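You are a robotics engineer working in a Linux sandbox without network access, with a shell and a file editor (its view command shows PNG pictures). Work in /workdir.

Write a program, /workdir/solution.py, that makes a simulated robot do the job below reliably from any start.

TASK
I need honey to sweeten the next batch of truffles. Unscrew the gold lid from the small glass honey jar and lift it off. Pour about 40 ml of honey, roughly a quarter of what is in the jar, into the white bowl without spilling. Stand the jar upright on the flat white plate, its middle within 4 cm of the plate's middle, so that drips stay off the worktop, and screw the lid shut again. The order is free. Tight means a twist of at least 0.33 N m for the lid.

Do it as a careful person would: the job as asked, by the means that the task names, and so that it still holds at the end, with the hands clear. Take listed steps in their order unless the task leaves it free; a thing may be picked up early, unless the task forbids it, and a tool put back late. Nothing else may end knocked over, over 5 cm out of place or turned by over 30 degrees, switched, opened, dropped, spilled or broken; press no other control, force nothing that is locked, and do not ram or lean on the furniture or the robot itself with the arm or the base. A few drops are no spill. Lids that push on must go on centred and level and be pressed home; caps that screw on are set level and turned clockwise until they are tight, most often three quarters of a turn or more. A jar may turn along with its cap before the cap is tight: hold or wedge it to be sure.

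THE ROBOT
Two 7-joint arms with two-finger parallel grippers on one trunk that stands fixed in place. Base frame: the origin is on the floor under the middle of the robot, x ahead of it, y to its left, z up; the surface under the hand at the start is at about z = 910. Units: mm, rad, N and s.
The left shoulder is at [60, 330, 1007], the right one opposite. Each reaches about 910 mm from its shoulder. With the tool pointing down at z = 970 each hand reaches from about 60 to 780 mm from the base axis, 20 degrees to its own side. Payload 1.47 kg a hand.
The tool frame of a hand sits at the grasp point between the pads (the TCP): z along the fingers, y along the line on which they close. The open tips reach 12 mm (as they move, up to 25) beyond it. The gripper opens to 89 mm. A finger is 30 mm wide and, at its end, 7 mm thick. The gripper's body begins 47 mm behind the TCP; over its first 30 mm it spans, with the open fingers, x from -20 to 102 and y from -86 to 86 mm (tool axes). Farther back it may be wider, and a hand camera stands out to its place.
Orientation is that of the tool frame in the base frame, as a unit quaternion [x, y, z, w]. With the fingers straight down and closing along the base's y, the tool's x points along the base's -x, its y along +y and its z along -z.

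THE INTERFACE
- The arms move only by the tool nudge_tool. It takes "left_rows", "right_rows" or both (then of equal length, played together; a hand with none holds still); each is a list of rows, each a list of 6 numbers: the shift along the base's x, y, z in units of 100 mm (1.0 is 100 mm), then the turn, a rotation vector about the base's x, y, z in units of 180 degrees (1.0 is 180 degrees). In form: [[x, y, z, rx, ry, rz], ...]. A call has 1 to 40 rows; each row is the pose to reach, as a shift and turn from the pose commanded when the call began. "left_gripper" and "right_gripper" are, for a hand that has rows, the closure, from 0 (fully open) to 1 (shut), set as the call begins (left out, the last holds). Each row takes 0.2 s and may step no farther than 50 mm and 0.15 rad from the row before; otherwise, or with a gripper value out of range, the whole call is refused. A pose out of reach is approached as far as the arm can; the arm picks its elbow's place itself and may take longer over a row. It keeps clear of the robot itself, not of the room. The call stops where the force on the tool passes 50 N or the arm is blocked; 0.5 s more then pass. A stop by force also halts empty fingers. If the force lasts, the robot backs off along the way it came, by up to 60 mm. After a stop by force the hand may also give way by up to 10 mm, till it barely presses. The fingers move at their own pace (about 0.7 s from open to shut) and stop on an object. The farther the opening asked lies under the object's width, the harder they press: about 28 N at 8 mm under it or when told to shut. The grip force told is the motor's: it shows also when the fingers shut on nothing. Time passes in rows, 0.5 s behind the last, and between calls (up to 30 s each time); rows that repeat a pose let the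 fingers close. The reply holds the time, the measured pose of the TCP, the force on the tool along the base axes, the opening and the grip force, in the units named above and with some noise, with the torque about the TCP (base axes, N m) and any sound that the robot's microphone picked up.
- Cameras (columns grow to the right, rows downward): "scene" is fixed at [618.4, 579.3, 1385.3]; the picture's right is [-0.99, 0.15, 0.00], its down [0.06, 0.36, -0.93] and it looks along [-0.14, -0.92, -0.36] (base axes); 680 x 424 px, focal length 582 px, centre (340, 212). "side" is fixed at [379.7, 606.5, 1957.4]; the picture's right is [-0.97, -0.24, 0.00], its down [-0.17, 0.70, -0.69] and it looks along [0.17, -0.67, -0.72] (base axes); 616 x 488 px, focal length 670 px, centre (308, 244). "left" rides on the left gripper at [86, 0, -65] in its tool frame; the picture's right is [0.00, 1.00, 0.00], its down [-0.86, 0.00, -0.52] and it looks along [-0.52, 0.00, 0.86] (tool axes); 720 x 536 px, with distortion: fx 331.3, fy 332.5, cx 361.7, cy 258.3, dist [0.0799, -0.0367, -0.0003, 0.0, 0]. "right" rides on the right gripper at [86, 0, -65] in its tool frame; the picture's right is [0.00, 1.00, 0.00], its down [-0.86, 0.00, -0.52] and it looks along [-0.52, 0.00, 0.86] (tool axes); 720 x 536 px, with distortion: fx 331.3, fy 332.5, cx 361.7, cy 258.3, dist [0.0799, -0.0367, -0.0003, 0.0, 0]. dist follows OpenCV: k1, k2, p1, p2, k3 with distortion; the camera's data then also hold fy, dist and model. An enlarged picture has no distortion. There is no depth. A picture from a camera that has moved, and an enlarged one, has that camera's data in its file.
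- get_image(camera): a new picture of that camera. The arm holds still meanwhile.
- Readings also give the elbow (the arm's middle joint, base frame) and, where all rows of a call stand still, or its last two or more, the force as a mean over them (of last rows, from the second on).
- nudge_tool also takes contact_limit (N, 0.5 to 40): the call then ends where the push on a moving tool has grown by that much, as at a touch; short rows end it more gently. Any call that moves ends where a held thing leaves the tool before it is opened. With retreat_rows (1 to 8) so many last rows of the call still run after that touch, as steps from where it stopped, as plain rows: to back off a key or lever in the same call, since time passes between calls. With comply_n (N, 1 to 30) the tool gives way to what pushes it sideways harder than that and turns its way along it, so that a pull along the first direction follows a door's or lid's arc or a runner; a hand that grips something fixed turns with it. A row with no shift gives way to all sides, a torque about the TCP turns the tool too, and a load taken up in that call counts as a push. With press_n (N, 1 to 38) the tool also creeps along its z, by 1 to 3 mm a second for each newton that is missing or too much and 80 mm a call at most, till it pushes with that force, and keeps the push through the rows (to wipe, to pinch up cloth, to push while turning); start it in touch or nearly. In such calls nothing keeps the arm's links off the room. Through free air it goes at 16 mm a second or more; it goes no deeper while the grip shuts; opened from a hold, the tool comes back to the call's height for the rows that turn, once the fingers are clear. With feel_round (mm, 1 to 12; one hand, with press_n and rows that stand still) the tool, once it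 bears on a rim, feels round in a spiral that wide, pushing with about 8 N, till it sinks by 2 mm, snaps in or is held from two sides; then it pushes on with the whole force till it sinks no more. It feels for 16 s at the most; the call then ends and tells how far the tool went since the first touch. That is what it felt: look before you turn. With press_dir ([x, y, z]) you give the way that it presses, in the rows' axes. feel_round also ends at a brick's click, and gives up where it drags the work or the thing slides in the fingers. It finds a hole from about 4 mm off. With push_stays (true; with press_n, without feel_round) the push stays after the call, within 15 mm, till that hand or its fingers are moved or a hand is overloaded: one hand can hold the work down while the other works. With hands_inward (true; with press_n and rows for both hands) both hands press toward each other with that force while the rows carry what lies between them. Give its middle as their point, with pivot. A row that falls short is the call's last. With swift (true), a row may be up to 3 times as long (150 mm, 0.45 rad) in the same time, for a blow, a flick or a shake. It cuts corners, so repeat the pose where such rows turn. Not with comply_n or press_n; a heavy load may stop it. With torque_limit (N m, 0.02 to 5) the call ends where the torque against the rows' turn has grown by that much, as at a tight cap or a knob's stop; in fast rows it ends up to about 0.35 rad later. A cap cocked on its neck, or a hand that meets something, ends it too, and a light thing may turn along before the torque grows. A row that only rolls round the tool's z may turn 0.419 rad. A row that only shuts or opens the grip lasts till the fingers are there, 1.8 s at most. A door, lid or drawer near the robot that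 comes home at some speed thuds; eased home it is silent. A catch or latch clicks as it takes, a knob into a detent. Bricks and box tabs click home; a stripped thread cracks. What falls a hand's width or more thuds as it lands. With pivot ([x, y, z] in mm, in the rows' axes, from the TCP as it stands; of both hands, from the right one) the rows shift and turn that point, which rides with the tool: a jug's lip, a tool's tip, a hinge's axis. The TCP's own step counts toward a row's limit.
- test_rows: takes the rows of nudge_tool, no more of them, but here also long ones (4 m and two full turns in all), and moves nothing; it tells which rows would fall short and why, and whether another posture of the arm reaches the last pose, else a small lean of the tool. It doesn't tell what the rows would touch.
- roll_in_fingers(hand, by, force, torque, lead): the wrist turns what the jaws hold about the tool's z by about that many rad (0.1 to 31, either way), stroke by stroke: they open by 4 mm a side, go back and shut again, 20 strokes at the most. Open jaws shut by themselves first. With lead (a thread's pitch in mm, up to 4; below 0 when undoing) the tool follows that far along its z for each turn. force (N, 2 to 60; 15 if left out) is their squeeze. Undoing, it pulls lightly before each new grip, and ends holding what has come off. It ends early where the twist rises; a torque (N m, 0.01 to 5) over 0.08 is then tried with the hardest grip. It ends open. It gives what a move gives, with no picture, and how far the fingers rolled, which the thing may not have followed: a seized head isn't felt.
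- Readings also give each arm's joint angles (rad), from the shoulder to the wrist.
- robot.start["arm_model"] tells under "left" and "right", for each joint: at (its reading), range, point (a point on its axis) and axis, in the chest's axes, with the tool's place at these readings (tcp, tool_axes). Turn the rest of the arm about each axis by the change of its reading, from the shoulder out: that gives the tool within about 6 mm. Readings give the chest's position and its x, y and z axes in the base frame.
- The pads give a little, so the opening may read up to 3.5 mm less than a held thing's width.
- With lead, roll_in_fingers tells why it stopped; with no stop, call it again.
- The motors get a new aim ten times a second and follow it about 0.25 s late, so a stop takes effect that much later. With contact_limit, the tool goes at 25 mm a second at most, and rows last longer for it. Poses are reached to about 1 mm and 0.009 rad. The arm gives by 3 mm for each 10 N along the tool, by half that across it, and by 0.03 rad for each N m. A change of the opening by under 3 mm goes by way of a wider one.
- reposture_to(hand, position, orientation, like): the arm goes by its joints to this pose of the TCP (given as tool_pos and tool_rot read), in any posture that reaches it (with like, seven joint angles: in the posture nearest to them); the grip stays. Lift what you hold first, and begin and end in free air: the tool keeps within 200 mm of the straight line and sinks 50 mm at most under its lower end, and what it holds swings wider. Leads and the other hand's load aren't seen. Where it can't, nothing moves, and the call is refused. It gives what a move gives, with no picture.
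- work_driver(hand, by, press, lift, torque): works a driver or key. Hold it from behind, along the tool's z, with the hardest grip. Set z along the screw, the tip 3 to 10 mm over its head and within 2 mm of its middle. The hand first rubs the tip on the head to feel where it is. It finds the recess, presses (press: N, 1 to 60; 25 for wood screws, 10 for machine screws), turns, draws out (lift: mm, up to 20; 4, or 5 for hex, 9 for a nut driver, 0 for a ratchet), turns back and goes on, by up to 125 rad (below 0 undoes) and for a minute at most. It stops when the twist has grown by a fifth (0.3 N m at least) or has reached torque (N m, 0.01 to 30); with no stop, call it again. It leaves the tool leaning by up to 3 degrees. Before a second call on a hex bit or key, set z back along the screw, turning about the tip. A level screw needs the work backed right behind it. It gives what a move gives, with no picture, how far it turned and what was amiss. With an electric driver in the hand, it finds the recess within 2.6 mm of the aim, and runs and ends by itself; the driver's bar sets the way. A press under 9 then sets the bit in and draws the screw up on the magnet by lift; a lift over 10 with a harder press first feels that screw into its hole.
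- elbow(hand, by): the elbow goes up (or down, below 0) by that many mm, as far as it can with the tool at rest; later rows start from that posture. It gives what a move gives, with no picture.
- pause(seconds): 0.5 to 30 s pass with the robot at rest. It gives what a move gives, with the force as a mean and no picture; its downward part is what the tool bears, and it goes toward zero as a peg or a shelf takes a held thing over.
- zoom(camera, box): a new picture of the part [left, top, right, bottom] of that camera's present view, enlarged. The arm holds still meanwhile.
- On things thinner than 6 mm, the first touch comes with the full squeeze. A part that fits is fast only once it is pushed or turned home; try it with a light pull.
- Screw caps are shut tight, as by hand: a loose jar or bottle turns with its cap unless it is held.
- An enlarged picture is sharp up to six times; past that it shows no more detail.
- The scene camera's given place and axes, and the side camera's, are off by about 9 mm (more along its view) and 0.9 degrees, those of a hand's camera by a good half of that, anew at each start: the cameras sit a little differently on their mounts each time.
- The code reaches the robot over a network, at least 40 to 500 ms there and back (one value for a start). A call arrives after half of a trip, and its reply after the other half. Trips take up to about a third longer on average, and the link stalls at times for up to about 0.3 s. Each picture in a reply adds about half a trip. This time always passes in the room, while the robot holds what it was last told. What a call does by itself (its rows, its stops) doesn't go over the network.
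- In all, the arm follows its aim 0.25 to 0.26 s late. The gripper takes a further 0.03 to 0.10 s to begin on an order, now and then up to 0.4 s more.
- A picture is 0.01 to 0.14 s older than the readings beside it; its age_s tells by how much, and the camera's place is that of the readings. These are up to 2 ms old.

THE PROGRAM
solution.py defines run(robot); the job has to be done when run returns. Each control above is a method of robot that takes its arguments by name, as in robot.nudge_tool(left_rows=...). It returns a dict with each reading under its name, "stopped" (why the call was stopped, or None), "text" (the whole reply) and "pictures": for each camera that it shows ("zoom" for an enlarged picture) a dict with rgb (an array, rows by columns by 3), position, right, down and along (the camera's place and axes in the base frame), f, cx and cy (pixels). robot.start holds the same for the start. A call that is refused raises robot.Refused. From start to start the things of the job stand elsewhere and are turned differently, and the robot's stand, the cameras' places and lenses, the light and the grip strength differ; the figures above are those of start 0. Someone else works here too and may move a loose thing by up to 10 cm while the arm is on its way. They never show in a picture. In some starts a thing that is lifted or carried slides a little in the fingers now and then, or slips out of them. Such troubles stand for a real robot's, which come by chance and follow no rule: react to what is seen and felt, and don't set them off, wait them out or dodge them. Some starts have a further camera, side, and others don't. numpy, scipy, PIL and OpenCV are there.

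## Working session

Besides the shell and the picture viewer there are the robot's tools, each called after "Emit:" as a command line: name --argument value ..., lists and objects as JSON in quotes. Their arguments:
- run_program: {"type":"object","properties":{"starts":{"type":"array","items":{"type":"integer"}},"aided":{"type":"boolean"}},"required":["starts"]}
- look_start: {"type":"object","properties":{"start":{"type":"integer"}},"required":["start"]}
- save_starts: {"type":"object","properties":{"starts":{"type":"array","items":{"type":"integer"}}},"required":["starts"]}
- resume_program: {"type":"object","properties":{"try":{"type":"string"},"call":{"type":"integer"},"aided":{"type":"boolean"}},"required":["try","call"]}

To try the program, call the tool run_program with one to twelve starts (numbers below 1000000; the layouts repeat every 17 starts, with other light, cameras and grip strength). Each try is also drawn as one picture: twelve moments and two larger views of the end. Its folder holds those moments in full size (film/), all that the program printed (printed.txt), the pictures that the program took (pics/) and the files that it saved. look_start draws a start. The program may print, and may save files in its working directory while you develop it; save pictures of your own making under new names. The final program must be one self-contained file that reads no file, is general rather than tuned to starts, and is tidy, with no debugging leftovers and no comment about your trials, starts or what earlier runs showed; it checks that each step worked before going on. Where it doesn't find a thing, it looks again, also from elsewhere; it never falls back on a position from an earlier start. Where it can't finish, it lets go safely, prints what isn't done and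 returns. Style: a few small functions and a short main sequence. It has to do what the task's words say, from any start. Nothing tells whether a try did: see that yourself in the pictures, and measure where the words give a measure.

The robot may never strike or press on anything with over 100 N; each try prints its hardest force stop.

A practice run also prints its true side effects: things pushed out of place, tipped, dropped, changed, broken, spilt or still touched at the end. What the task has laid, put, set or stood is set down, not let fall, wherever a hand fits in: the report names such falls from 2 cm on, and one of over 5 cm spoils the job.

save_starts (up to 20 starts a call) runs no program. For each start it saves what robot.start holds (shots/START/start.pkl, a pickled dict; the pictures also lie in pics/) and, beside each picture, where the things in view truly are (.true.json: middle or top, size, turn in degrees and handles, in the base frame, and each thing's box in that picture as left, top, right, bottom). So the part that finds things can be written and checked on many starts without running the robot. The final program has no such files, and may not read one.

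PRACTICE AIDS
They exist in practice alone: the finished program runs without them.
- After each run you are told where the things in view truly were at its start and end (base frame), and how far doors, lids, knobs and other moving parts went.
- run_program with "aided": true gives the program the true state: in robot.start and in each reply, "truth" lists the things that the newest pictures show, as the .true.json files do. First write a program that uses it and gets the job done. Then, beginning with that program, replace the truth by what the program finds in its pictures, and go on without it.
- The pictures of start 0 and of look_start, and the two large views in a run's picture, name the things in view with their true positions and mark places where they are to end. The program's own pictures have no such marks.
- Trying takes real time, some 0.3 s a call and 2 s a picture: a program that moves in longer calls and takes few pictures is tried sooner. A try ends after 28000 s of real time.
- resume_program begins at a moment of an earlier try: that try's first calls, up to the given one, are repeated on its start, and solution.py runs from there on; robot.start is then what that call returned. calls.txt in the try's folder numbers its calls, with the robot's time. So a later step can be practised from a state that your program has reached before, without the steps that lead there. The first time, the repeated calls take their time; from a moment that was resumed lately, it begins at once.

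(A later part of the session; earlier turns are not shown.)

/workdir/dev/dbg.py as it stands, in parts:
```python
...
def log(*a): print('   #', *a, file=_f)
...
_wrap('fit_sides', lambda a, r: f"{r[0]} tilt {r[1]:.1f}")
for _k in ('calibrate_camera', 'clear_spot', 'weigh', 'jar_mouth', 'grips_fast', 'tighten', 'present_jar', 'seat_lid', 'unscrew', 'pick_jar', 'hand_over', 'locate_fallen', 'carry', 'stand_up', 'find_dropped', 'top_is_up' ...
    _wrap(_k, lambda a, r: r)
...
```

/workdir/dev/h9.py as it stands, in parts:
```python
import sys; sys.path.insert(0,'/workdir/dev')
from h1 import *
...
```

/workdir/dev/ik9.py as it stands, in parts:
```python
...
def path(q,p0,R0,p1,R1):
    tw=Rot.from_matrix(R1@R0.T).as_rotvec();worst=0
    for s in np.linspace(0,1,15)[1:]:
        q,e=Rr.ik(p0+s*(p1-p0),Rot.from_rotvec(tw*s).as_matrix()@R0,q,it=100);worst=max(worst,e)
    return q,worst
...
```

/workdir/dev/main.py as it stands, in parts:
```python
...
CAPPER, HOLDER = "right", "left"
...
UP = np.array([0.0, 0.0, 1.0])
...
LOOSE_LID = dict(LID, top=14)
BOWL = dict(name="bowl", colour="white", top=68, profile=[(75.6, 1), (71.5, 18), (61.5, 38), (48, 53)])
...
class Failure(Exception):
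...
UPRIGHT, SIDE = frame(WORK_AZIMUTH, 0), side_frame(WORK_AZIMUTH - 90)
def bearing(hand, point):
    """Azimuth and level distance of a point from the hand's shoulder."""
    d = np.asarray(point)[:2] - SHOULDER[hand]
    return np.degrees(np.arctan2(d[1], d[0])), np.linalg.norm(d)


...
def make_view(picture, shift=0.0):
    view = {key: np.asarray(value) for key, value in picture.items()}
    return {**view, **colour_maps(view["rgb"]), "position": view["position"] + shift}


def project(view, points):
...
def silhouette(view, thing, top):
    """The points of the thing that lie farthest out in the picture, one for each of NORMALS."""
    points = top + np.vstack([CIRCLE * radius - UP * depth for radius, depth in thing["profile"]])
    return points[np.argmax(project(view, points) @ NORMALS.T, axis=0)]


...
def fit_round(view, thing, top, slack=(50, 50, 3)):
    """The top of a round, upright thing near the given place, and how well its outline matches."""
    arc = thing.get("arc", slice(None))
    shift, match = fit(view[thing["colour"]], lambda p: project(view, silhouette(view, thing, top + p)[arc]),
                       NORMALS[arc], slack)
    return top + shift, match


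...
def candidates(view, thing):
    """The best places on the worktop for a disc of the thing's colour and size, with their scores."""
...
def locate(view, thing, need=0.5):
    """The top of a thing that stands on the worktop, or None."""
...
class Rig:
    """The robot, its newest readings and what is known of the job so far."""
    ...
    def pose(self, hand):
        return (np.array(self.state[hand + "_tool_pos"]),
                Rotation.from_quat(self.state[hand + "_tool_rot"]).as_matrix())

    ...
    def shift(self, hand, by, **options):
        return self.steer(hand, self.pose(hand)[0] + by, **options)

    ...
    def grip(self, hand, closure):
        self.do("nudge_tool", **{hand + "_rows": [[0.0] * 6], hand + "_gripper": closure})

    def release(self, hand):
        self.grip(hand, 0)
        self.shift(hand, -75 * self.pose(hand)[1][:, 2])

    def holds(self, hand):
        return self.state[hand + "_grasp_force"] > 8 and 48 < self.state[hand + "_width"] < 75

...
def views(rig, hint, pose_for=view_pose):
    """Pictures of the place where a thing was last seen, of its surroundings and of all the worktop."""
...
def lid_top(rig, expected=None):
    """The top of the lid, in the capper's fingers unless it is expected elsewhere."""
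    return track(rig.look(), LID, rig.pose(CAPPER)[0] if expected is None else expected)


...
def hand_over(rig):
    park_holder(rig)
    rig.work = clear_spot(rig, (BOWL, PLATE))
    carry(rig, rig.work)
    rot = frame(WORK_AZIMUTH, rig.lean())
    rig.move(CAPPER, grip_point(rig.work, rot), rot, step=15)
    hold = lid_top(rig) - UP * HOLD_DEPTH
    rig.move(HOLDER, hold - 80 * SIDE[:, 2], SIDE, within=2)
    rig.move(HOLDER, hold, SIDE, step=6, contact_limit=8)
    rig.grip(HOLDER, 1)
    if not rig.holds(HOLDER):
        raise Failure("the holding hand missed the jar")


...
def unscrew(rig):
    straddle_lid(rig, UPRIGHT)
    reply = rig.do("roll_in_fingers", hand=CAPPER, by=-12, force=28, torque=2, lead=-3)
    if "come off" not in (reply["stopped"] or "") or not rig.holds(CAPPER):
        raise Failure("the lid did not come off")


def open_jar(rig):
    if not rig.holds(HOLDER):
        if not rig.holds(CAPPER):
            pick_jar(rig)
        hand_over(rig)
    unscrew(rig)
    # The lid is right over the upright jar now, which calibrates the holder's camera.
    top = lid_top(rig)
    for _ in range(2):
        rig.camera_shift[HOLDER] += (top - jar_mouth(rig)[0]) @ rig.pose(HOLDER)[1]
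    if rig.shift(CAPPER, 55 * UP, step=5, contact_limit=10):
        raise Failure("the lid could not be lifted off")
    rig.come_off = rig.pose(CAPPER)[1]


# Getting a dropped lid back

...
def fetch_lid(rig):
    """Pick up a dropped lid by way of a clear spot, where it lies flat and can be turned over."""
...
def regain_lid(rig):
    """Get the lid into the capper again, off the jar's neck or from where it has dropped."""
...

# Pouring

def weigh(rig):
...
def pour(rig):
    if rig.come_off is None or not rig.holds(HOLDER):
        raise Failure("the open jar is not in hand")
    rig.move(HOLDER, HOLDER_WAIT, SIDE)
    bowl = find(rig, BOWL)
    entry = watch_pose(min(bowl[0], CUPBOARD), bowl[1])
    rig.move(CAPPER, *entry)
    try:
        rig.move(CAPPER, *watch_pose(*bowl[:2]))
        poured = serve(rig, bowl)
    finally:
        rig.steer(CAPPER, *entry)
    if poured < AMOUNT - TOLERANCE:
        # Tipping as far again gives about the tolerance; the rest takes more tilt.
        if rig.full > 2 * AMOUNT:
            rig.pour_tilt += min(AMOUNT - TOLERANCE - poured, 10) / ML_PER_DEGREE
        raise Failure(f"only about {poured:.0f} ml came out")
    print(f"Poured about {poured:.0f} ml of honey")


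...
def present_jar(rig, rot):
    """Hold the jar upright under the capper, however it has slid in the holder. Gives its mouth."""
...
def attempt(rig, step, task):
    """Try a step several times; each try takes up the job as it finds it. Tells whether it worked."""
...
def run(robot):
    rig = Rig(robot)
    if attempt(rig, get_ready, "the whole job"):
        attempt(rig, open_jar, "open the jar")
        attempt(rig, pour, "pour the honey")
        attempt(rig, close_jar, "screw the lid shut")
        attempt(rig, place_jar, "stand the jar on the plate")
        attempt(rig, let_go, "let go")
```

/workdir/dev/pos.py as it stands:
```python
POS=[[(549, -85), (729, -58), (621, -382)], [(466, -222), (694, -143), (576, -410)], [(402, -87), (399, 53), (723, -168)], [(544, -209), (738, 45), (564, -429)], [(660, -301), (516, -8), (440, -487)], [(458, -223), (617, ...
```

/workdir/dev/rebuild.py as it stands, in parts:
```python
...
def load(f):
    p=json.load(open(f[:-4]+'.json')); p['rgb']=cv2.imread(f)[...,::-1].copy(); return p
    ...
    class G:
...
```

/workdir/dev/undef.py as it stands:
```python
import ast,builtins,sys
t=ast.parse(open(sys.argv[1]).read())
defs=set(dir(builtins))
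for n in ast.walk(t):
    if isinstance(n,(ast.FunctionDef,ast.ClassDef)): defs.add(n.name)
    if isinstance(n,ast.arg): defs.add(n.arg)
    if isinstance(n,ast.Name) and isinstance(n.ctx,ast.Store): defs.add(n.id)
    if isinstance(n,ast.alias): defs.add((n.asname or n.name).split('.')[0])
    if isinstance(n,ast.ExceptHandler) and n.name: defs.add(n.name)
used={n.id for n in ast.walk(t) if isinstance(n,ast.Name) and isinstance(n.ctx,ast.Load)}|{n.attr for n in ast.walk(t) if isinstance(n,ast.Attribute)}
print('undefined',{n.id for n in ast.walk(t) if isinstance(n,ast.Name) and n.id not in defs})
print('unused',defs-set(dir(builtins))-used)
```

```bash
cd /workdir; cp dev/main.py dev/main_v8.py; cp dev/main.py solution.py; python dev/undef.py dev/main.py; wc -l dev/main.py; diff dev/main_v7.py dev/main.py
```

```text
undefined set()
unused {'__init__', 'run', '_'}
815 dev/main.py
28a29
> LOOSE_LID = dict(LID, top=14)
261c262
<     if match < 0.35:
---
>     if match < 0.35 or np.abs(top - expected).max() > 36:
371a373,383
> def find_dropped(rig):
>     """Search for a loose lid. The bowl is blanked out, as the honey in it looks much the same."""
>     for view in views(rig, rig.seen["lid"]):
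>         outline = project(view, silhouette(view, BOWL, rig.seen["bowl"]))
>         top = locate({**view, "is_gold": cv2.fillConvexPoly(view["is_gold"], np.int32(outline), 0)}, LOOSE_LID, 0.25)
>         if top is not None:
>             rig.seen["lid"] = top
>             return top
>     raise Failure("the lid was not found")
> 
> 
444a457,462
> def grip_lid(rig, closure=1):
>     rig.grip(CAPPER, closure)
>     if not rig.holds(CAPPER):
>         raise Failure("the lid was missed")
> 
> 
472,474c490
<     rig.grip(CAPPER, 1)
<     if not rig.holds(CAPPER):
<         raise Failure("the lid was missed")
---
>     grip_lid(rig)
490c506
< def set_down(rig, depth):
---
> def touch_down(rig, depth):
492a509,518
> 
> 
> def put_aside(rig):
>     """Set what the capper holds down on a clear spot of the worktop."""
>     height = min(rig.pose(CAPPER)[0][2] + 90, WORK_HEIGHT + 55)
>     rig.rise(height)
>     rig.move(HOLDER, HOLDER_WAIT, SIDE)
>     rig.seen["lid"] = clear_spot(rig, (BOWL, PLATE, LID))
>     rig.move(CAPPER, *carry_pose(rig.seen["lid"], height, rig.lean()))
>     touch_down(rig, height - TABLE)
540a567,634
> # Getting a dropped lid back
> 
> def pinch_lid(rig, top, rot, closure=1):
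>     """Grip a loose lid low down: feel for the surface under it and leave room for the shutting fingers."""
>     rig.move(CAPPER, grip_point(top + 45 * UP, rot), rot)
>     rig.shift(CAPPER, -80 * UP, step=2.1, contact_limit=3)
>     rig.shift(CAPPER, -10 * rot[2, 2] * UP)
>     grip_lid(rig, closure)
> 
> 
> def grip_across(rig, top):
>     """The capper's orientation for a loose lid; near the plate, the fingers shut along its rim."""
>     azimuth = bearing(CAPPER, top)[0]
>     if room(rig, PLATE, top[:2]) < 70:
>         x, y, _ = turn(UP, -azimuth) @ (top - rig.seen["plate"])
>         azimuth += np.degrees(np.arctan(y / x))
>     return frame(azimuth, lean_for(top))
> 
> 
> def top_is_up(rig, top):
>     """Feel with shut fingertips whether the lid's top faces up, rather than its hollow."""
>     rig.move(CAPPER, top + 45 * UP, grip_across(rig, top), right_gripper=1)
>     touched = rig.steer(CAPPER, np.r_[top[:2], TABLE + 32], step=2, contact_limit=3)
>     rig.shift(CAPPER, 30 * UP)
>     rig.release(CAPPER)
>     return bool(touched)
> 
> 
> def turn_over(rig, top):
>     """Stand the lid on its edge and roll it on over between the pads, toward the roomier side."""
>     ways = turn(UP, bearing(CAPPER, top)[0] + 70), turn(UP, bearing(CAPPER, top)[0] - 70)
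>     way = max(ways, key=lambda way: min(room(rig, thing, top[:2] + 100 * way[:2, 0]) for thing in (BOWL, PLATE)))
>     pinch_lid(rig, top, way @ frame(0, 55), 0.39)
>     rig.rise(TABLE + 65)
>     rig.move(CAPPER, rig.pose(CAPPER)[0], way @ frame(0, -28))
>     touch_down(rig, 40)
>     rig.shift(CAPPER, 28 * way[:, 0], step=1.5, press_n=12, press_dir=[0, 0, -1])
>     rig.release(CAPPER)
> 
> 
> def fetch_lid(rig):
>     """Pick up a dropped lid by way of a clear spot, where it lies flat and can be turned over."""
>     rig.move(HOLDER, HOLDER_WAIT, SIDE)
>     top = find_dropped(rig)
>     pinch_lid(rig, top, grip_across(rig, top))
>     put_aside(rig)
>     for _ in range(3):
>         top = np.r_[find_dropped(rig)[:2], TABLE + LOOSE_LID["top"]]
>         if top_is_up(rig, top):
>             pinch_lid(rig, top, grip_across(rig, top))
>             rig.rise(WORK_HEIGHT)
>             return
>         turn_over(rig, top)
>     raise Failure("the lid could not be turned over")
> 
> 
> def regain_lid(rig):
>     """Get the lid into the capper again, off the jar's neck or from where it has dropped."""
>     rig.release(CAPPER)
>     mouth = present_jar(rig, UPRIGHT)
>     try:
>         lid_top(rig, mouth)
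>     except Failure:
>         fetch_lid(rig)
>     else:
>         unscrew(rig)
> 
> 
654c748
<         unscrew(rig)
---
>         regain_lid(rig)
664,670d757
< def take_back(rig, lean):
<     straddle_lid(rig, frame(WORK_AZIMUTH, lean))
<     rig.grip(CAPPER, 1)
<     if not rig.holds(CAPPER):
<         raise Failure("the lid was missed")
< 
< 
676c763,764
<         take_back(rig, lean)
---
>         straddle_lid(rig, frame(WORK_AZIMUTH, lean))
>         grip_lid(rig)
687c775,776
<     set_down(rig, CLEARANCE + BOWL["top"])
---
>     touch_down(rig, CLEARANCE + BOWL["top"])
>     rig.release(CAPPER)
703,707c792
<             rig.rise(WORK_HEIGHT + 55)
<             rig.move(HOLDER, HOLDER_WAIT, SIDE)
<             rig.seen["lid"] = clear_spot(rig, (BOWL, PLATE, LID))
<             rig.move(CAPPER, *carry_pose(rig.seen["lid"], WORK_HEIGHT, rig.lean()))
<             set_down(rig, WORK_HEIGHT - TABLE)
---
>             put_aside(rig)
```

View /workdir/runs/039_start105/film.png

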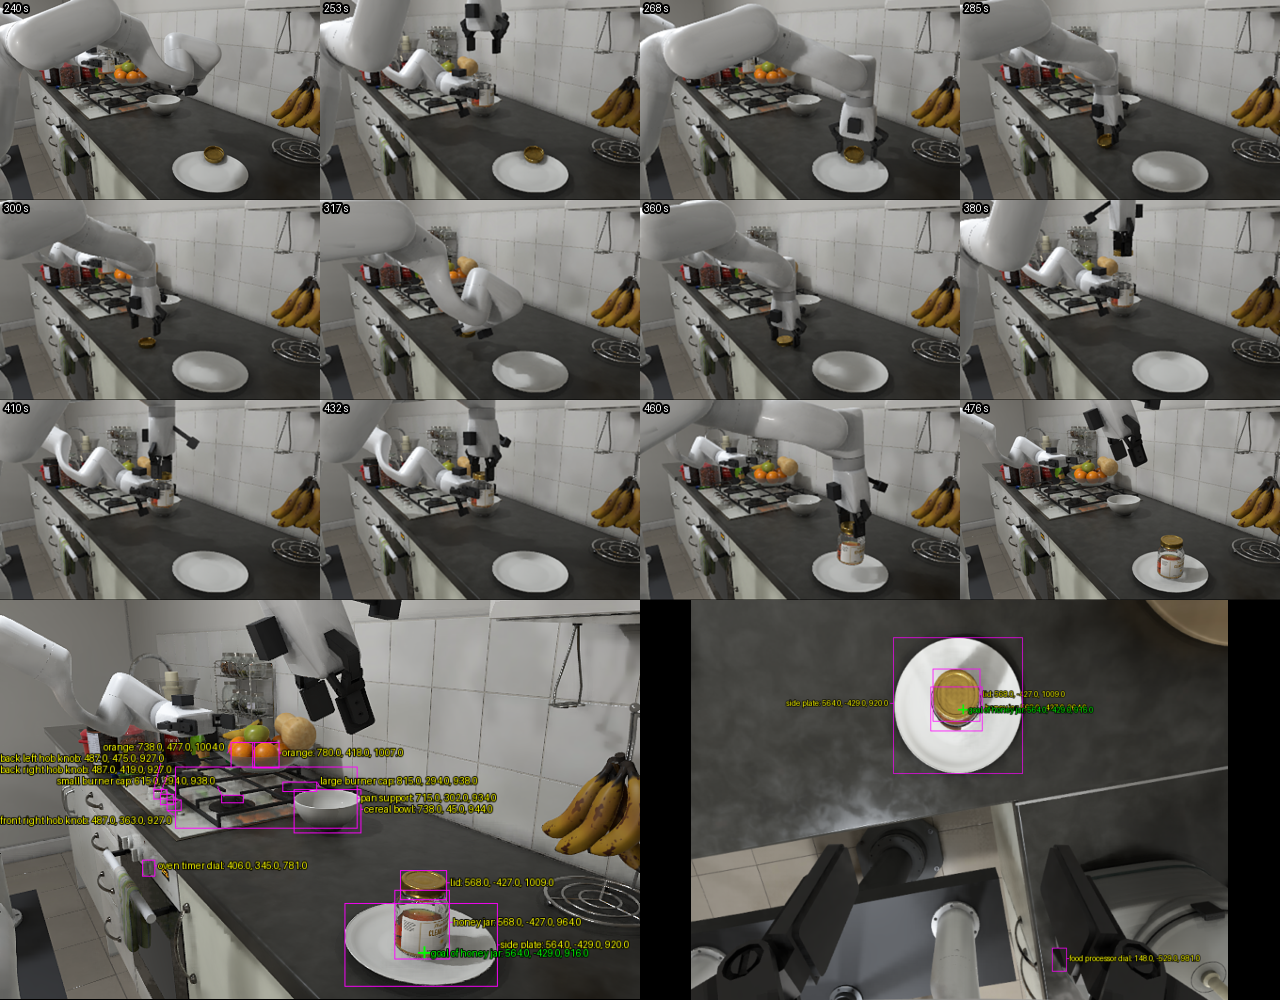

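```bash
cd /workdir; python - <<'EOF'
s=open('dev/main.py').read()
def rep(a,b):
    global s
    assert s.count(a)==1,(s.count(a),a)
    s=s.replace(a,b)
a=s.index('def regain_lid'); b=s.index('# Pouring\n')
s=s[:a]+s[b:]
rep('''def open_jar(rig):
    if not rig.holds(HOLDER):''','''def lid_on_neck(rig):
    """Look from above whether the lid, which is no longer in hand, lies on the jar."""
    rig.release(CAPPER)
    mouth = present_jar(rig, UPRIGHT)
    try:
        lid_top(rig, mouth)
    except Failure:
        return False
    return True


def open_jar(rig):
    if rig.come_off is not None and not lid_on_neck(rig):
        return
    if not rig.holds(HOLDER):''')
rep('''    if rig.shift(CAPPER, 55 * UP, step=5, contact_limit=10):
        raise Failure("the lid could not be lifted off")
    rig.come_off = rig.pose(CAPPER)[1]
''','''    rig.come_off = rig.pose(CAPPER)[1]
    if rig.shift(CAPPER, 55 * UP, step=5, contact_limit=10) or not rig.holds(CAPPER):
        raise Failure("the lid could not be lifted off")
''')
rep('''    if rig.come_off is None or not rig.holds(HOLDER):
        raise Failure("the open jar is not in hand")
    rig.move''','''    if not rig.holds(HOLDER):
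        raise Failure("the open jar is not in hand")
    rig.move''')
rep('''        regain_lid(rig)
''','''        if lid_on_neck(rig):
            unscrew(rig)
        else:
            fetch_lid(rig)
''')
rep('''        attempt(rig, open_jar, "open the jar")
        attempt(rig, pour, "pour the honey")
''','''        if attempt(rig, open_jar, "open the jar and pour the honey"):
            attempt(rig, pour, "pour the honey")
''')
open('dev/main.py','w').write(s)
d=open('dev/dbg.py').read().replace("'regain_lid'","'lid_on_neck'"); open('dev/dbg.py','w').write(d)
EOF
python dev/undef.py dev/main.py
cat > dev/fp.py <<'EOF'
import sys; sys.path.insert(0,'dev')
from rebuild import *
from pos import POS
import re
from multiprocessing import Pool
def f(fn):
    n=int(re.search(r'start(\d+)',fn).group(1))%17; jar,bowl,plate=POS[n]
    p=load(fn)
    if p['position'][2]<1150: return []
    v=M.make_view(p); out=[]
    for g,s in M.candidates(v,M.LOOSE_LID):
        if s<0.15: continue
        top,m=M.fit_round(v,M.LOOSE_LID,g); q=s*m*np.exp(-((top[2]-g[2])/30)**2)
        if q>0.1: out.append((round(q,2),fn,top.round().tolist(),round(s,2),round(m,2),int(np.linalg.norm(top[:2]-bowl)),int(np.linalg.norm(top[:2]-jar))))
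    return out
if __name__=='__main__':
    fs=sorted(glob.glob('runs/0[23][0-9]_start*/pics/*_right.png')+glob.glob('runs/0[23][0-9]_start*/pics/000_left.png'))
    fs=[x for x in fs if 27<=int(x[5:8])<=31]
    print(len(fs))
    R=sum(Pool(4).map(f,fs,8),[])
    print(len(R),'in bowl',sum(r[5]<90 for r in R))
    for r in sorted([r for r in R if r[5]>=90],reverse=True)[:25]: print(*r)
EOF
OMP_NUM_THREADS=1 timeout 560 python dev/fp.py
```

```text
undefined set()
unused {'run', '_', '__init__'}
1038
375 in bowl 127
0.4 runs/030_start109/pics/000_right.png [968.0, -562.0, 924.0] 0.86 0.47 410 646
0.38 runs/029_start76/pics/000_left.png [754.0, -265.0, 938.0] 0.76 0.62 257 87
0.37 runs/029_start76/pics/000_left.png [754.0, -265.0, 938.0] 0.79 0.58 257 87
0.31 runs/030_start118/pics/103_right.png [977.0, -523.0, 921.0] 0.63 0.5 561 404
0.3 runs/030_start117/pics/000_left.png [811.0, -128.0, 925.0] 0.82 0.36 343 96
0.29 runs/029_start73/pics/000_left.png [527.0, -294.0, 926.0] 0.74 0.39 201 98
0.29 runs/027_start58/pics/000_right.png [939.0, -565.0, 924.0] 0.51 0.58 388 617
0.28 runs/027_start70/pics/000_left.png [962.0, -541.0, 923.0] 0.76 0.38 818 721
0.28 runs/027_start58/pics/101_right.png [946.0, -588.0, 923.0] 0.55 0.51 407 629
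0.27 runs/027_start58/pics/099_right.png [927.0, -579.0, 925.0] 0.46 0.58 387 609
0.26 runs/027_start58/pics/106_right.png [954.0, -604.0, 922.0] 0.61 0.43 424 641
0.25 runs/030_start115/pics/000_right.png [956.0, -525.0, 923.0] 0.86 0.29 729 490
0.25 runs/029_start76/pics/000_right.png [947.0, -523.0, 924.0] 0.8 0.32 572 403
0.24 runs/027_start58/pics/099_right.png [926.0, -579.0, 925.0] 0.4 0.6 386 608
0.23 runs/030_start117/pics/000_left.png [828.0, -129.0, 925.0] 0.72 0.32 360 112
0.23 runs/029_start69/pics/000_left.png [529.0, -288.0, 923.0] 0.77 0.31 220 90
0.22 runs/030_start115/pics/059_right.png [935.0, -593.0, 924.0] 0.67 0.32 770 533
0.22 runs/030_start103/pics/020_right.png [438.0, -176.0, 923.0] 0.66 0.33 258 54
0.22 runs/027_start58/pics/045_right.png [953.0, -605.0, 923.0] 0.5 0.43 423 640
0.21 runs/030_start118/pics/000_right.png [958.0, -500.0, 924.0] 0.57 0.38 531 375
0.21 runs/030_start117/pics/083_right.png [491.0, 93.0, 930.0] 0.62 0.35 143 294
0.21 runs/030_start106/pics/080_right.png [520.0, 130.0, 940.0] 0.65 0.43 138 453
0.21 runs/030_start104/pics/097_right.png [978.0, -710.0, 905.0] 0.67 0.47 957 848
0.21 runs/029_start72/pics/110_right.png [963.0, -731.0, 924.0] 0.67 0.31 850 526
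0.21 runs/029_start72/pics/074_right.png [523.0, 134.0, 923.0] 0.67 0.32 141 455
```

```bash
cd /workdir; python - <<'EOF'
s=open('dev/main.py').read()
def rep(a,b):
    global s
    assert s.count(a)==1,(s.count(a),a)
    s=s.replace(a,b)
rep('''    """Search for a loose lid. The bowl is blanked out, as the honey in it looks much the same."""
    for view in views(rig, rig.seen["lid"]):
        outline = project(view, silhouette(view, BOWL, rig.seen["bowl"]))
        top = locate({**view, "is_gold": cv2.fillConvexPoly(view["is_gold"], np.int32(outline), 0)}, LOOSE_LID, 0.25)
        if top is not None:
''','''    """Search for a loose lid within reach. The bowl is blanked out, as the honey in it looks much the same."""
    for view in views(rig, rig.seen["lid"]):
        cv2.fillConvexPoly(view["is_gold"], np.int32(project(view, silhouette(view, BOWL, rig.seen["bowl"]))), 0)
        top = locate(view, LOOSE_LID, need=0.35)
        if top is not None and bearing(CAPPER, top)[1] < 800:
''')
open('dev/main.py','w').write(s)
EOF
python - <<'EOF'
import sys; sys.path.insert(0,'/workdir/dev')
import os; os.chdir('/workdir')
from rebuild import *
p=load('runs/031_start105/pics/107_right.png'); v=M.make_view(p)
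b=np.array([738.3,47.4,979.3]); print(v['is_gold'].dtype, v['is_gold'].flags['C_CONTIGUOUS'], v['is_gold'].sum(), M.locate(v,M.LOOSE_LID,0.1))
cv2.fillConvexPoly(v["is_gold"], np.int32(M.project(v, M.silhouette(v, M.BOWL, b))), 0); print(v['is_gold'].sum(), M.locate(v,M.LOOSE_LID,0.1))
EOF
cat > dev/fx.py <<'EOF'

# Test fixture: lets the lid go at one moment, and gives one stale position each for the lid, bowl and plate.
_POS = __POS__
_run = run
def run(robot):
    jar = [x['centre'] for x in robot.start['truth'] if x['name'] == 'honey jar' and 'centre' in x][0]
    n = int(np.argmin([np.hypot(p[0][0] - jar[0], p[0][1] - jar[1]) for p in _POS])); mode = n % 4
    print('layout', n, 'mode', mode); done = set(); G = globals()
    def once(k):
        if k in done: return False
        done.add(k); return True
    def drop(rig):
        log('FIXTURE drop'); rig.grip(CAPPER, 0.2); rig.grip(CAPPER, 1)
    _shift = Rig.shift
    def shift(self, hand, by, **o):
        if mode == 0 and o.get('step') == 5 and once('drop'):
            _shift(self, hand, by * 0.8, **o); drop(self); return 'left the tool'
        return _shift(self, hand, by, **o)
    Rig.shift = shift
    _serve = G['serve']
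    def serve(rig, bowl):
        if mode == 1 and once('drop'): drop(rig)
        return _serve(rig, bowl)
    G['serve'] = serve
    _present = G['present_jar']
    def present_jar(rig, rot):
        if mode == 2 and once('drop'): drop(rig); raise Failure('left the tool')
        r = _present(rig, rot)
        if mode == 3 and once('drop'): drop(rig); raise Failure('left the tool')
        return r
    G['present_jar'] = present_jar
    _find = G['find']; count = {}
    off = np.array([np.cos(n * 1.3), np.sin(n * 1.3), 0]) * (40 + 20 * (n % 4))
    def find(rig, thing, *a, **k):
        top = _find(rig, thing, *a, **k); c = count[thing['name']] = count.get(thing['name'], 0) + 1
        if (thing['name'], c) in (('lid', 2), ('bowl', 2), ('plate', 1)):
            log('FIXTURE stale', thing['name'], off); top = rig.seen[thing['name']] = top + off
        return top
    G['find'] = find
    _run(robot)
EOF
python - <<'EOF'
import sys; sys.path.insert(0,'/workdir/dev')
from pos import POS
s=open('/workdir/dev/fx.py').read().replace('__POS__',repr(POS)); open('/workdir/dev/fx.py','w').write(s)
EOF
cd /workdir; cat dev/main.py dev/dbg.py dev/fx.py > solution.py; python -c "import ast;ast.parse(open('solution.py').read())"; grep -o '"name": "honey jar"[^}]*' shots/0/pics/*scene.true.json | head -2 | cut -c1-300; for i in 0 1 2 7 9 10 11 12; do grep -l '"honey jar"' shots/$i/pics/*.true.json | wc -l; done | tr '\n' ' '
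```

```text
float32 True 3364.586 [756.26439005  66.26268789 893.60748381]
169.23062 None
"name": "honey jar", "centre": [549.0, -85.0, 958.0], "size": [70.0, 70.0, 96.0], "yaw": 98.0, "tilt": 0, "foot_top_z": [910.0, 1006.0], "box": [289, 308, 344, 375]
4 4 4 4 4 4 4 4 
```

Emit:
run_program --starts '[119,120,121,126,128,129,130,131]' --aided true

```text
start 119: the program ran to its end; ended at 517 s after 227 calls; force stops 0; side effects: none; picture: runs/040_start119/film.png
truly, at the start (base frame, mm): honey jar middle [549.0, -85.0, 958.0], turned 98.0 degrees; cereal bowl middle [729.0, -58.0, 944.0], turned -101.0 degrees; side plate top [621.0, -382.0, 916.0], turned 32.0 degrees; lid middle [549.0, -85.0, 1002.0], turned 98.0 degrees; food processor dial middle [148.0, -529.0, 981.0], turned to 0.0 degrees (shut 0.0, open 60.0)
truly, at the end (base frame, mm): honey jar middle [623.0, -382.0, 964.0], turned 70.0 degrees; cereal bowl middle [729.0, -58.0, 944.0], turned -101.0 degrees; side plate top [621.0, -382.0, 916.0], turned 32.0 degrees; lid middle [623.0, -382.0, 1009.0], turned -145.0 degrees; pan support middle [715.0, 302.0, 934.0], turned -90.0 degrees; side plate middle [621.0, -382.0, 920.0], turned 32.0 degrees; back right hob knob middle [487.0, 419.0, 927.0], turned to 0.0 degrees (shut 0.0, open 160.0); back left hob knob middle [487.0, 475.0, 927.0], turned to 0.0 degrees (shut 0.0, open 160.0); orange middle [738.0, 477.0, 1004.0], turned -44.0 degrees; food processor dial middle [148.0, -529.0, 981.0], turned to 0.0 degrees (shut 0.0, open 60.0); front left hob knob middle [487.0, 531.0, 927.0], turned to 0.0 degrees (shut 0.0, open 160.0)
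truly, parts that move: food processor dial turns from 0 (shut) to 60 (open) degrees: 0 at the start, 0 to 0 on the way, 0 at the end; spark button slides from 0 (shut) to 3 (open) mm: -0 at the start, -0 to -0 on the way, -0 at the end; front right hob knob turns from 0 (shut) to 160 (open) degrees: 0 at the start, 0 to 0 on the way, 0 at the end; back right hob knob turns from 0 (shut) to 160 (open) degrees: 0 at the start, 0 to 0 on the way, 0 at the end; back left hob knob turns from 0 (shut) to 160 (open) degrees: 0 at the start, 0 to 0 on the way, 0 at the end; oven timer dial turns from 0 (shut) to 270 (open) degrees: 0 at the start, 0 to 0 on the way, 0 at the end; front left hob knob turns from 0 (shut) to 160 (open) degrees: 0 at the start, 0 to 0 on the way, 0 at the end
layout 0 mode 0
[20] retry open_jar: the lid is not seen at the hand
[47] retry open_jar: the lid could not be lifted off
[76] retry pour: the bowl is not where it was
Poured about 41 ml of honey
[124] retry close_jar: the lid is not seen at the hand
[215] retry place_jar: the plate is not where it was

start 120: the program ran to its end; ended at 276 s after 143 calls; force stops 0; side effects: honey jar is still touched; picture: runs/040_start120/film.png
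truly, at the start (base frame, mm): honey jar middle [466.0, -222.0, 958.0], turned 89.0 degrees; cereal bowl middle [694.0, -143.0, 944.0], turned -170.0 degrees; side plate top [576.0, -410.0, 916.0], turned -165.0 degrees; lid middle [466.0, -222.0, 1002.0], turned 89.0 degrees; food processor dial middle [148.0, -529.0, 981.0], turned to 0.0 degrees (shut 0.0, open 60.0); drive spindle middle [148.0, -694.0, 1077.0], turned to -0.0 degrees (shut 0.0, open 360.0); side plate middle [576.0, -410.0, 920.0], turned -165.0 degrees; food processor base middle [148.0, -666.0, 982.0], turned 180.0 degrees; spark button middle [485.0, 299.0, 920.0], slid to -0.0 (shut 0.0, open 3.0)
truly, at the end (base frame, mm): honey jar middle [519.0, -175.0, 1112.0], turned 89.0 degrees; cereal bowl middle [694.0, -143.0, 944.0], turned -170.0 degrees; side plate top [576.0, -410.0, 916.0], turned -165.0 degrees; lid middle [674.0, -221.0, 940.0], turned -10.0 degrees; side plate middle [576.0, -410.0, 920.0], turned -165.0 degrees
truly, parts that move: food processor dial turns from 0 (shut) to 60 (open) degrees: 0 at the start, 0 to 0 on the way, 0 at the end; drive spindle turns from 0 (shut) to 360 (open) degrees: -0 at the start, -0 to -0 on the way, -0 at the end; spark button slides from 0 (shut) to 3 (open) mm: -0 at the start, -0 to -0 on the way, -0 at the end; front right hob knob turns from 0 (shut) to 160 (open) degrees: 0 at the start, 0 to 0 on the way, 0 at the end; back right hob knob turns from 0 (shut) to 160 (open) degrees: 0 at the start, 0 to 0 on the way, 0 at the end; oven timer dial turns from 0 (shut) to 270 (open) degrees: 0 at the start, 0 to 0 on the way, 0 at the end
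layout 1 mode 1
[22] retry open_jar: the lid is not seen at the hand
[63] retry pour: the bowl is not where it was
Poured about 45 ml of honey
[103] retry close_jar: the jar is not seen at the hand
[108] retry close_jar: the jar is not seen at the hand
[113] retry close_jar: the jar is not seen at the hand
[118] retry close_jar: the jar is not seen at the hand
[123] retry close_jar: the jar is not seen at the hand
Not done: screw the lid shut (the jar is not seen at the hand)
[123] retry place_jar: the jar is not shut
[123] retry place_jar: the jar is not shut
[123] retry place_jar: the jar is not shut
[123] retry place_jar: the jar is not shut
[123] retry place_jar: the jar is not shut
Not done: stand the jar on the plate (the jar is not shut)
[127] retry let_go: the jar is not seen at the hand
[131] retry let_go: the jar is not seen at the hand
[135] retry let_go: the jar is not seen at the hand
[139] retry let_go: the jar is not seen at the hand
[143] retry let_go: the jar is not seen at the hand
Not done: let go (the jar is not seen at the hand)

start 121: the program ran to its end; ended at 426 s after 231 calls; force stops 0; side effects: honey jar/cap on the floor; honey jar/cap was dropped, not set down; picture: runs/040_start121/film.png
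truly, at the start (base frame, mm): honey jar middle [402.0, -87.0, 958.0], turned -39.0 degrees; cereal bowl middle [399.0, 53.0, 944.0], turned 91.0 degrees; side plate top [723.0, -168.0, 916.0], turned -70.0 degrees; lid middle [402.0, -87.0, 1002.0], turned -39.0 degrees; spark button middle [435.0, 299.0, 920.0], slid to -0.0 (shut 0.0, open 3.0); small burner cap middle [565.0, 294.0, 938.0], turned -90.0 degrees; front right hob knob middle [437.0, 363.0, 927.0], turned to 0.0 degrees (shut 0.0, open 160.0)
truly, at the end (base frame, mm): honey jar middle [459.0, -120.0, 958.0], turned -47.0 degrees; cereal bowl middle [399.0, 53.0, 944.0], turned 91.0 degrees; side plate top [723.0, -168.0, 916.0], turned -70.0 degrees; small burner cap middle [565.0, 294.0, 938.0], turned -90.0 degrees; pan support middle [665.0, 302.0, 934.0], turned -90.0 degrees; front right hob knob middle [437.0, 363.0, 927.0], turned to 0.0 degrees (shut 0.0, open 160.0); large burner cap middle [765.0, 294.0, 938.0], turned -90.0 degrees; back right hob knob middle [437.0, 419.0, 927.0], turned to 0.0 degrees (shut 0.0, open 160.0); side plate middle [723.0, -168.0, 920.0], turned -70.0 degrees; orange middle [730.0, 419.0, 1007.0], turned 30.0 degrees; orange middle [688.0, 477.0, 1004.0], turned -44.0 degrees; back left hob knob middle [437.0, 475.0, 927.0], turned to 0.0 degrees (shut 0.0, open 160.0); green apple middle [741.0, 496.0, 1050.0], turned -65.0 degrees; butternut squash middle [837.0, 449.0, 1067.0], turned -26.0 degrees; orange middle [797.0, 443.0, 996.0], turned 51.0 degrees; glass fruit bowl middle [760.0, 488.0, 985.0], turned -90.0 degrees
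truly, parts that move: spark button slides from 0 (shut) to 3 (open) mm: -0 at the start, -0 to -0 on the way, -0 at the end; front right hob knob turns from 0 (shut) to 160 (open) degrees: 0 at the start, 0 to 0 on the way, 0 at the end; back right hob knob turns from 0 (shut) to 160 (open) degrees: 0 at the start, 0 to 0 on the way, 0 at the end; back left hob knob turns from 0 (shut) to 160 (open) degrees: 0 at the start, 0 to 0 on the way, 0 at the end; oven timer dial turns from 0 (shut) to 270 (open) degrees: 0 at the start, 0 to 0 on the way, 0 at the end; food processor dial turns from 0 (shut) to 60 (open) degrees: 0 at the start, 0 to 0 on the way, 0 at the end; drive spindle turns from 0 (shut) to 360 (open) degrees: -0 at the start, -0 to -0 on the way, -0 at the end
layout 2 mode 2
[20] retry open_jar: the lid is not seen at the hand
[59] retry pour: the bowl is not where it was
Poured about 37 ml of honey
[96] retry close_jar: left the tool
[125] retry close_jar: the lid was not found
[154] retry close_jar: the lid was not found
[183] retry close_jar: the lid was not found
[212] retry close_jar: the lid was not found
Not done: screw the lid shut (the lid was not found)
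[212] retry place_jar: the jar is not shut
[212] retry place_jar: the jar is not shut
[212] retry place_jar: the jar is not shut
[212] retry place_jar: the jar is not shut
[212] retry place_jar: the jar is not shut
Not done: stand the jar on the plate (the jar is not shut)

start 126: the program ran to its end; ended at 381 s after 169 calls; force stops 0; side effects: honey jar is still touched; picture: runs/040_start126/film.png
truly, at the start (base frame, mm): honey jar middle [335.0, -434.0, 958.0], turned -105.0 degrees; cereal bowl middle [626.0, -335.0, 944.0], turned -116.0 degrees; side plate top [440.0, -592.0, 916.0], turned -90.0 degrees; lid middle [335.0, -434.0, 1002.0], turned -105.0 degrees; spark button middle [385.0, 199.0, 920.0], slid to -0.0 (shut 0.0, open 3.0); small burner cap middle [515.0, 194.0, 938.0], turned -90.0 degrees; front right hob knob middle [387.0, 263.0, 927.0], turned to 0.0 degrees (shut 0.0, open 160.0); food processor dial middle [48.0, -629.0, 981.0], turned to 0.0 degrees (shut 0.0, open 60.0); side plate middle [440.0, -592.0, 920.0], turned -90.0 degrees; back right hob knob middle [387.0, 319.0, 927.0], turned to 0.0 degrees (shut 0.0, open 160.0); pan support middle [615.0, 202.0, 934.0], turned -90.0 degrees
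truly, at the end (base frame, mm): honey jar middle [518.0, -192.0, 1121.0], turned -35.0 degrees; cereal bowl middle [626.0, -335.0, 944.0], turned -116.0 degrees; side plate top [440.0, -592.0, 916.0], turned -90.0 degrees; lid middle [512.0, -172.0, 1164.0], turned -130.0 degrees; wire masher middle [825.0, -478.0, 1328.0], turned -90.0 degrees; small burner cap middle [515.0, 194.0, 938.0], turned -90.0 degrees; side plate middle [440.0, -592.0, 920.0], turned -90.0 degrees; pan support middle [615.0, 202.0, 934.0], turned -90.0 degrees
truly, parts that move: spark button slides from 0 (shut) to 3 (open) mm: -0 at the start, -0 to -0 on the way, -0 at the end; front right hob knob turns from 0 (shut) to 160 (open) degrees: 0 at the start, 0 to 0 on the way, 0 at the end; food processor dial turns from 0 (shut) to 60 (open) degrees: 0 at the start, 0 to 0 on the way, 0 at the end; back right hob knob turns from 0 (shut) to 160 (open) degrees: 0 at the start, 0 to 0 on the way, 0 at the end; back left hob knob turns from 0 (shut) to 160 (open) degrees: 0 at the start, 0 to 0 on the way, 0 at the end; walnut jar lid turns from 0 (shut) to 150 (open) degrees: -0 at the start, -0 to -0 on the way, -0 at the end; raisin jar lid turns from 0 (shut) to 150 (open) degrees: -0 at the start, -0 to -0 on the way, -0 at the end
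layout 7 mode 3
[20] retry open_jar: the lid is not seen at the hand
[32] retry open_jar: the right hand was stopped: stopped in row 4 (right hand): the held thing left the tool; the commanded pose is now the measured one
[43] retry open_jar: the right hand was stopped: stopped in row 11 (right hand): the held thing left the tool; the commanded pose is now the measured one
[82] retry pour: the bowl is not where it was
Poured about 37 ml of honey
[124] retry close_jar: left the tool
[134] retry close_jar: the lid did not come off
[139] retry close_jar: the jar is not seen at the hand
[144] retry close_jar: the jar is not seen at the hand
[149] retry close_jar: the jar is not seen at the hand
Not done: screw the lid shut (the jar is not seen at the hand)
[149] retry place_jar: the jar is not shut
[149] retry place_jar: the jar is not shut
[149] retry place_jar: the jar is not shut
[149] retry place_jar: the jar is not shut
[149] retry place_jar: the jar is not shut
Not done: stand the jar on the plate (the jar is not shut)
[153] retry let_go: the jar is not seen at the hand
[157] retry let_go: the jar is not seen at the hand
[161] retry let_go: the jar is not seen at the hand
[165] retry let_go: the jar is not seen at the hand
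[169] retry let_go: the jar is not seen at the hand
Not done: let go (the jar is not seen at the hand)

start 128: the program ran to its end; ended at 475 s after 199 calls; force stops 0; side effects: none; picture: runs/040_start128/film.png
truly, at the start (base frame, mm): honey jar middle [703.0, -160.0, 958.0], turned -143.0 degrees; cereal bowl middle [524.0, -163.0, 944.0], turned 175.0 degrees; side plate top [495.0, -429.0, 916.0], turned 30.0 degrees; side plate middle [495.0, -429.0, 920.0], turned 30.0 degrees; lid middle [703.0, -160.0, 1002.0], turned -143.0 degrees; spark button middle [485.0, 299.0, 920.0], slid to -0.0 (shut 0.0, open 3.0); food processor dial middle [148.0, -529.0, 981.0], turned to 0.0 degrees (shut 0.0, open 60.0); small burner cap middle [615.0, 294.0, 938.0], turned -90.0 degrees; front right hob knob middle [487.0, 363.0, 927.0], turned to 0.0 degrees (shut 0.0, open 160.0)
truly, at the end (base frame, mm): honey jar middle [553.0, -257.0, 964.0], turned -143.0 degrees; cereal bowl middle [523.0, -153.0, 944.0], turned 176.0 degrees; side plate top [494.0, -429.0, 916.0], turned 28.0 degrees; lid middle [510.0, -298.0, 917.0], turned -163.0 degrees; small burner cap middle [615.0, 294.0, 938.0], turned -90.0 degrees; side plate middle [494.0, -429.0, 920.0], turned 28.0 degrees; pan support middle [715.0, 302.0, 934.0], turned -90.0 degrees; large burner cap middle [815.0, 294.0, 938.0], turned -90.0 degrees; bunch of spotted bananas middle [873.0, -489.0, 1072.0], turned -108.0 degrees; wire masher middle [925.0, -378.0, 1328.0], turned -90.0 degrees
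truly, parts that move: spark button slides from 0 (shut) to 3 (open) mm: -0 at the start, -0 to -0 on the way, -0 at the end; food processor dial turns from 0 (shut) to 60 (open) degrees: 0 at the start, 0 to 0 on the way, 0 at the end; front right hob knob turns from 0 (shut) to 160 (open) degrees: 0 at the start, 0 to 0 on the way, 0 at the end; back right hob knob turns from 0 (shut) to 160 (open) degrees: 0 at the start, 0 to 0 on the way, 0 at the end; back left hob knob turns from 0 (shut) to 160 (open) degrees: 0 at the start, 0 to 0 on the way, 0 at the end; oven timer dial turns from 0 (shut) to 270 (open) degrees: 0 at the start, 0 to 0 on the way, 0 at the end; drive spindle turns from 0 (shut) to 360 (open) degrees: -0 at the start, -0 to -0 on the way, -0 at the end
layout 9 mode 1
[20] retry open_jar: the lid is not seen at the hand
[62] retry pour: the bowl is not where it was
Poured about 41 ml of honey
[127] retry close_jar: the lid was missed
[140] retry close_jar: the lid was missed
[153] retry close_jar: the lid was missed
[166] retry close_jar: the lid was missed
[179] retry close_jar: the lid was missed
Not done: screw the lid shut (the lid was missed)
[179] retry place_jar: the jar is not shut
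[179] retry place_jar: the jar is not shut
[179] retry place_jar: the jar is not shut
[179] retry place_jar: the jar is not shut
[179] retry place_jar: the jar is not shut
Not done: stand the jar on the plate (the jar is not shut)

start 129: the program ran to its end; ended at 566 s after 263 calls; force stops 3, the hardest at 50 N; side effects: none; picture: runs/040_start129/film.png
truly, at the start (base frame, mm): honey jar middle [622.0, -242.0, 958.0], turned 108.0 degrees; cereal bowl middle [480.0, -29.0, 944.0], turned -163.0 degrees; side plate top [588.0, -415.0, 916.0], turned -86.0 degrees; food processor dial middle [148.0, -529.0, 981.0], turned to 0.0 degrees (shut 0.0, open 60.0); lid middle [622.0, -242.0, 1002.0], turned 108.0 degrees; spark button middle [485.0, 299.0, 920.0], slid to -0.0 (shut 0.0, open 3.0)
truly, at the end (base frame, mm): honey jar middle [593.0, -417.0, 964.0], turned 96.0 degrees; cereal bowl middle [494.0, -4.0, 944.0], turned -142.0 degrees; side plate top [588.0, -415.0, 916.0], turned -86.0 degrees; lid middle [593.0, -417.0, 1009.0], turned -112.0 degrees; small burner cap middle [615.0, 294.0, 938.0], turned -90.0 degrees; spark button middle [485.0, 299.0, 920.0], slid to -0.0 (shut 0.0, open 3.0); front right hob knob middle [487.0, 363.0, 927.0], turned to 0.0 degrees (shut 0.0, open 160.0); pan support middle [715.0, 302.0, 934.0], turned -90.0 degrees; side plate middle [588.0, -415.0, 920.0], turned -86.0 degrees; back right hob knob middle [487.0, 419.0, 927.0], turned to 0.0 degrees (shut 0.0, open 160.0); large burner cap middle [815.0, 294.0, 938.0], turned -90.0 degrees; back left hob knob middle [487.0, 475.0, 927.0], turned to 0.0 degrees (shut 0.0, open 160.0); orange middle [780.0, 418.0, 1007.0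], turned 30.0 degrees; food processor dial middle [148.0, -529.0, 981.0], turned to 0.0 degrees (shut 0.0, open 60.0); orange middle [738.0, 477.0, 1004.0], turned -44.0 degrees; oven timer dial middle [406.0, 345.0, 781.0], turned to 0.0 degrees (shut 0.0, open 270.0)
truly, parts that move: food processor dial turns from 0 (shut) to 60 (open) degrees: 0 at the start, 0 to 0 on the way, 0 at the end; spark button slides from 0 (shut) to 3 (open) mm: -0 at the start, -0 to -0 on the way, -0 at the end; front right hob knob turns from 0 (shut) to 160 (open) degrees: 0 at the start, 0 to 0 on the way, 0 at the end; back right hob knob turns from 0 (shut) to 160 (open) degrees: 0 at the start, 0 to 0 on the way, 0 at the end; back left hob knob turns from 0 (shut) to 160 (open) degrees: 0 at the start, 0 to 0 on the way, 0 at the end; oven timer dial turns from 0 (shut) to 270 (open) degrees: 0 at the start, 0 to 0 on the way, 0 at the end; front left hob knob turns from 0 (shut) to 160 (open) degrees: 0 at the start, 0 to 0 on the way, 0 at the end; fridge door turns from 0 (shut) to 95 (open) degrees: 0 at the start, 0 to 0 on the way, 0 at the end
layout 10 mode 2
[21] retry open_jar: the lid is not seen at the hand
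[61] retry pour: the bowl is not where it was
Poured about 40 ml of honey
[99] retry close_jar: left the tool
[119] retry close_jar: the lid was missed
[132] retry close_jar: the lid was missed
[145] retry close_jar: the lid was missed
[227] retry place_jar: the search was stopped: stopped in row 3 (right hand): the force on the tool passed its limit at 50 N (the readings are from after the stop); the commanded pose is now the measured one
[234] retry place_jar: the search was stopped: stopped in row 2 (right hand): the force on the tool passed its limit at 50 N (the readings are from after the stop); the commanded pose is now the measured one
[241] retry place_jar: the search was stopped: stopped in row 3 (right hand): the force on the tool passed its limit at 50 N (the readings are from after the stop); the commanded pose is now the measured one
[251] retry place_jar: the plate is not where it was

start 130: the program ran to its end; ended at 378 s after 157 calls; force stops 0; side effects: none; picture: runs/040_start130/film.png
truly, at the start (base frame, mm): honey jar middle [730.0, -232.0, 958.0], turned 160.0 degrees; cereal bowl middle [594.0, -33.0, 944.0], turned 16.0 degrees; side plate top [540.0, -483.0, 916.0], turned -90.0 degrees; food processor dial middle [148.0, -529.0, 981.0], turned to 0.0 degrees (shut 0.0, open 60.0)
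truly, at the end (base frame, mm): honey jar middle [543.0, -488.0, 964.0], turned 177.0 degrees; cereal bowl middle [594.0, -33.0, 944.0], turned 16.0 degrees; side plate top [540.0, -483.0, 916.0], turned -90.0 degrees; lid middle [543.0, -488.0, 1009.0], turned -46.0 degrees; pan support middle [715.0, 302.0, 934.0], turned -90.0 degrees; side plate middle [540.0, -483.0, 920.0], turned -90.0 degrees; food processor dial middle [148.0, -529.0, 981.0], turned to 0.0 degrees (shut 0.0, open 60.0); drive spindle middle [148.0, -694.0, 1077.0], turned to -0.0 degrees (shut 0.0, open 360.0); food processor base middle [148.0, -666.0, 982.0], turned 180.0 degrees
truly, parts that move: food processor dial turns from 0 (shut) to 60 (open) degrees: 0 at the start, 0 to 0 on the way, 0 at the end; spark button slides from 0 (shut) to 3 (open) mm: -0 at the start, -0 to -0 on the way, -0 at the end; front right hob knob turns from 0 (shut) to 160 (open) degrees: 0 at the start, 0 to 0 on the way, 0 at the end; back right hob knob turns from 0 (shut) to 160 (open) degrees: 0 at the start, 0 to 0 on the way, 0 at the end; back left hob knob turns from 0 (shut) to 160 (open) degrees: 0 at the start, 0 to 0 on the way, 0 at the end; oven timer dial turns from 0 (shut) to 270 (open) degrees: 0 at the start, 0 to 0 on the way, 0 at the end; front left hob knob turns from 0 (shut) to 160 (open) degrees: 0 at the start, 0 to 0 on the way, 0 at the end; drive spindle turns from 0 (shut) to 360 (open) degrees: -0 at the start, -0 to -0 on the way, -0 at the end
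layout 11 mode 3
[20] retry open_jar: the lid is not seen at the hand
[60] retry pour: the bowl is not where it was
Poured about 41 ml of honey
[100] retry close_jar: left the tool
[145] retry place_jar: the plate is not where it was

start 131: the program ran to its end; ended at 463 s after 163 calls; force stops 0; side effects: none; picture: runs/040_start131/film.png
truly, at the start (base frame, mm): honey jar middle [447.0, -173.0, 958.0], turned 10.0 degrees; cereal bowl middle [754.0, -77.0, 944.0], turned -14.0 degrees; side plate top [469.0, -379.0, 916.0], turned -81.0 degrees; lid middle [447.0, -173.0, 1002.0], turned 10.0 degrees; spark button middle [435.0, 299.0, 920.0], slid to -0.0 (shut 0.0, open 3.0); small burner cap middle [565.0, 294.0, 938.0], turned -90.0 degrees; front right hob knob middle [437.0, 363.0, 927.0], turned to 0.0 degrees (shut 0.0, open 160.0)
truly, at the end (base frame, mm): honey jar middle [471.0, -382.0, 964.0], turned 6.0 degrees; cereal bowl middle [754.0, -77.0, 944.0], turned -14.0 degrees; side plate top [469.0, -379.0, 916.0], turned -81.0 degrees; lid middle [471.0, -382.0, 1009.0], turned -124.0 degrees; pan support middle [665.0, 302.0, 934.0], turned -90.0 degrees; side plate middle [469.0, -379.0, 920.0], turned -81.0 degrees; large burner cap middle [765.0, 294.0, 938.0], turned -90.0 degrees; orange middle [730.0, 418.0, 1007.0], turned 30.0 degrees; orange middle [688.0, 477.0, 1004.0], turned -44.0 degrees; green apple middle [741.0, 496.0, 1050.0], turned -65.0 degrees; butternut squash middle [837.0, 449.0, 1067.0], turned -26.0 degrees; orange middle [797.0, 443.0, 996.0], turned 51.0 degrees; food processor dial middle [98.0, -529.0, 981.0], turned to 0.0 degrees (shut 0.0, open 60.0); green apple middle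 [757.0, 495.0, 991.0], turned -94.0 degrees; glass fruit bowl middle [760.0, 488.0, 985.0], turned -90.0 degrees
truly, parts that move: spark button slides from 0 (shut) to 3 (open) mm: -0 at the start, -0 to -0 on the way, -0 at the end; front right hob knob turns from 0 (shut) to 160 (open) degrees: 0 at the start, 0 to 0 on the way, 0 at the end; back right hob knob turns from 0 (shut) to 160 (open) degrees: 0 at the start, 0 to 0 on the way, 0 at the end; back left hob knob turns from 0 (shut) to 160 (open) degrees: 0 at the start, 0 to 0 on the way, 0 at the end; food processor dial turns from 0 (shut) to 60 (open) degrees: 0 at the start, 0 to 0 on the way, 0 at the end
layout 12 mode 0
[20] retry open_jar: the lid is not seen at the hand
[48] retry open_jar: the lid could not be lifted off
[78] retry pour: the bowl is not where it was
Poured about 41 ml of honey
[151] retry place_jar: the plate is not where it was
```

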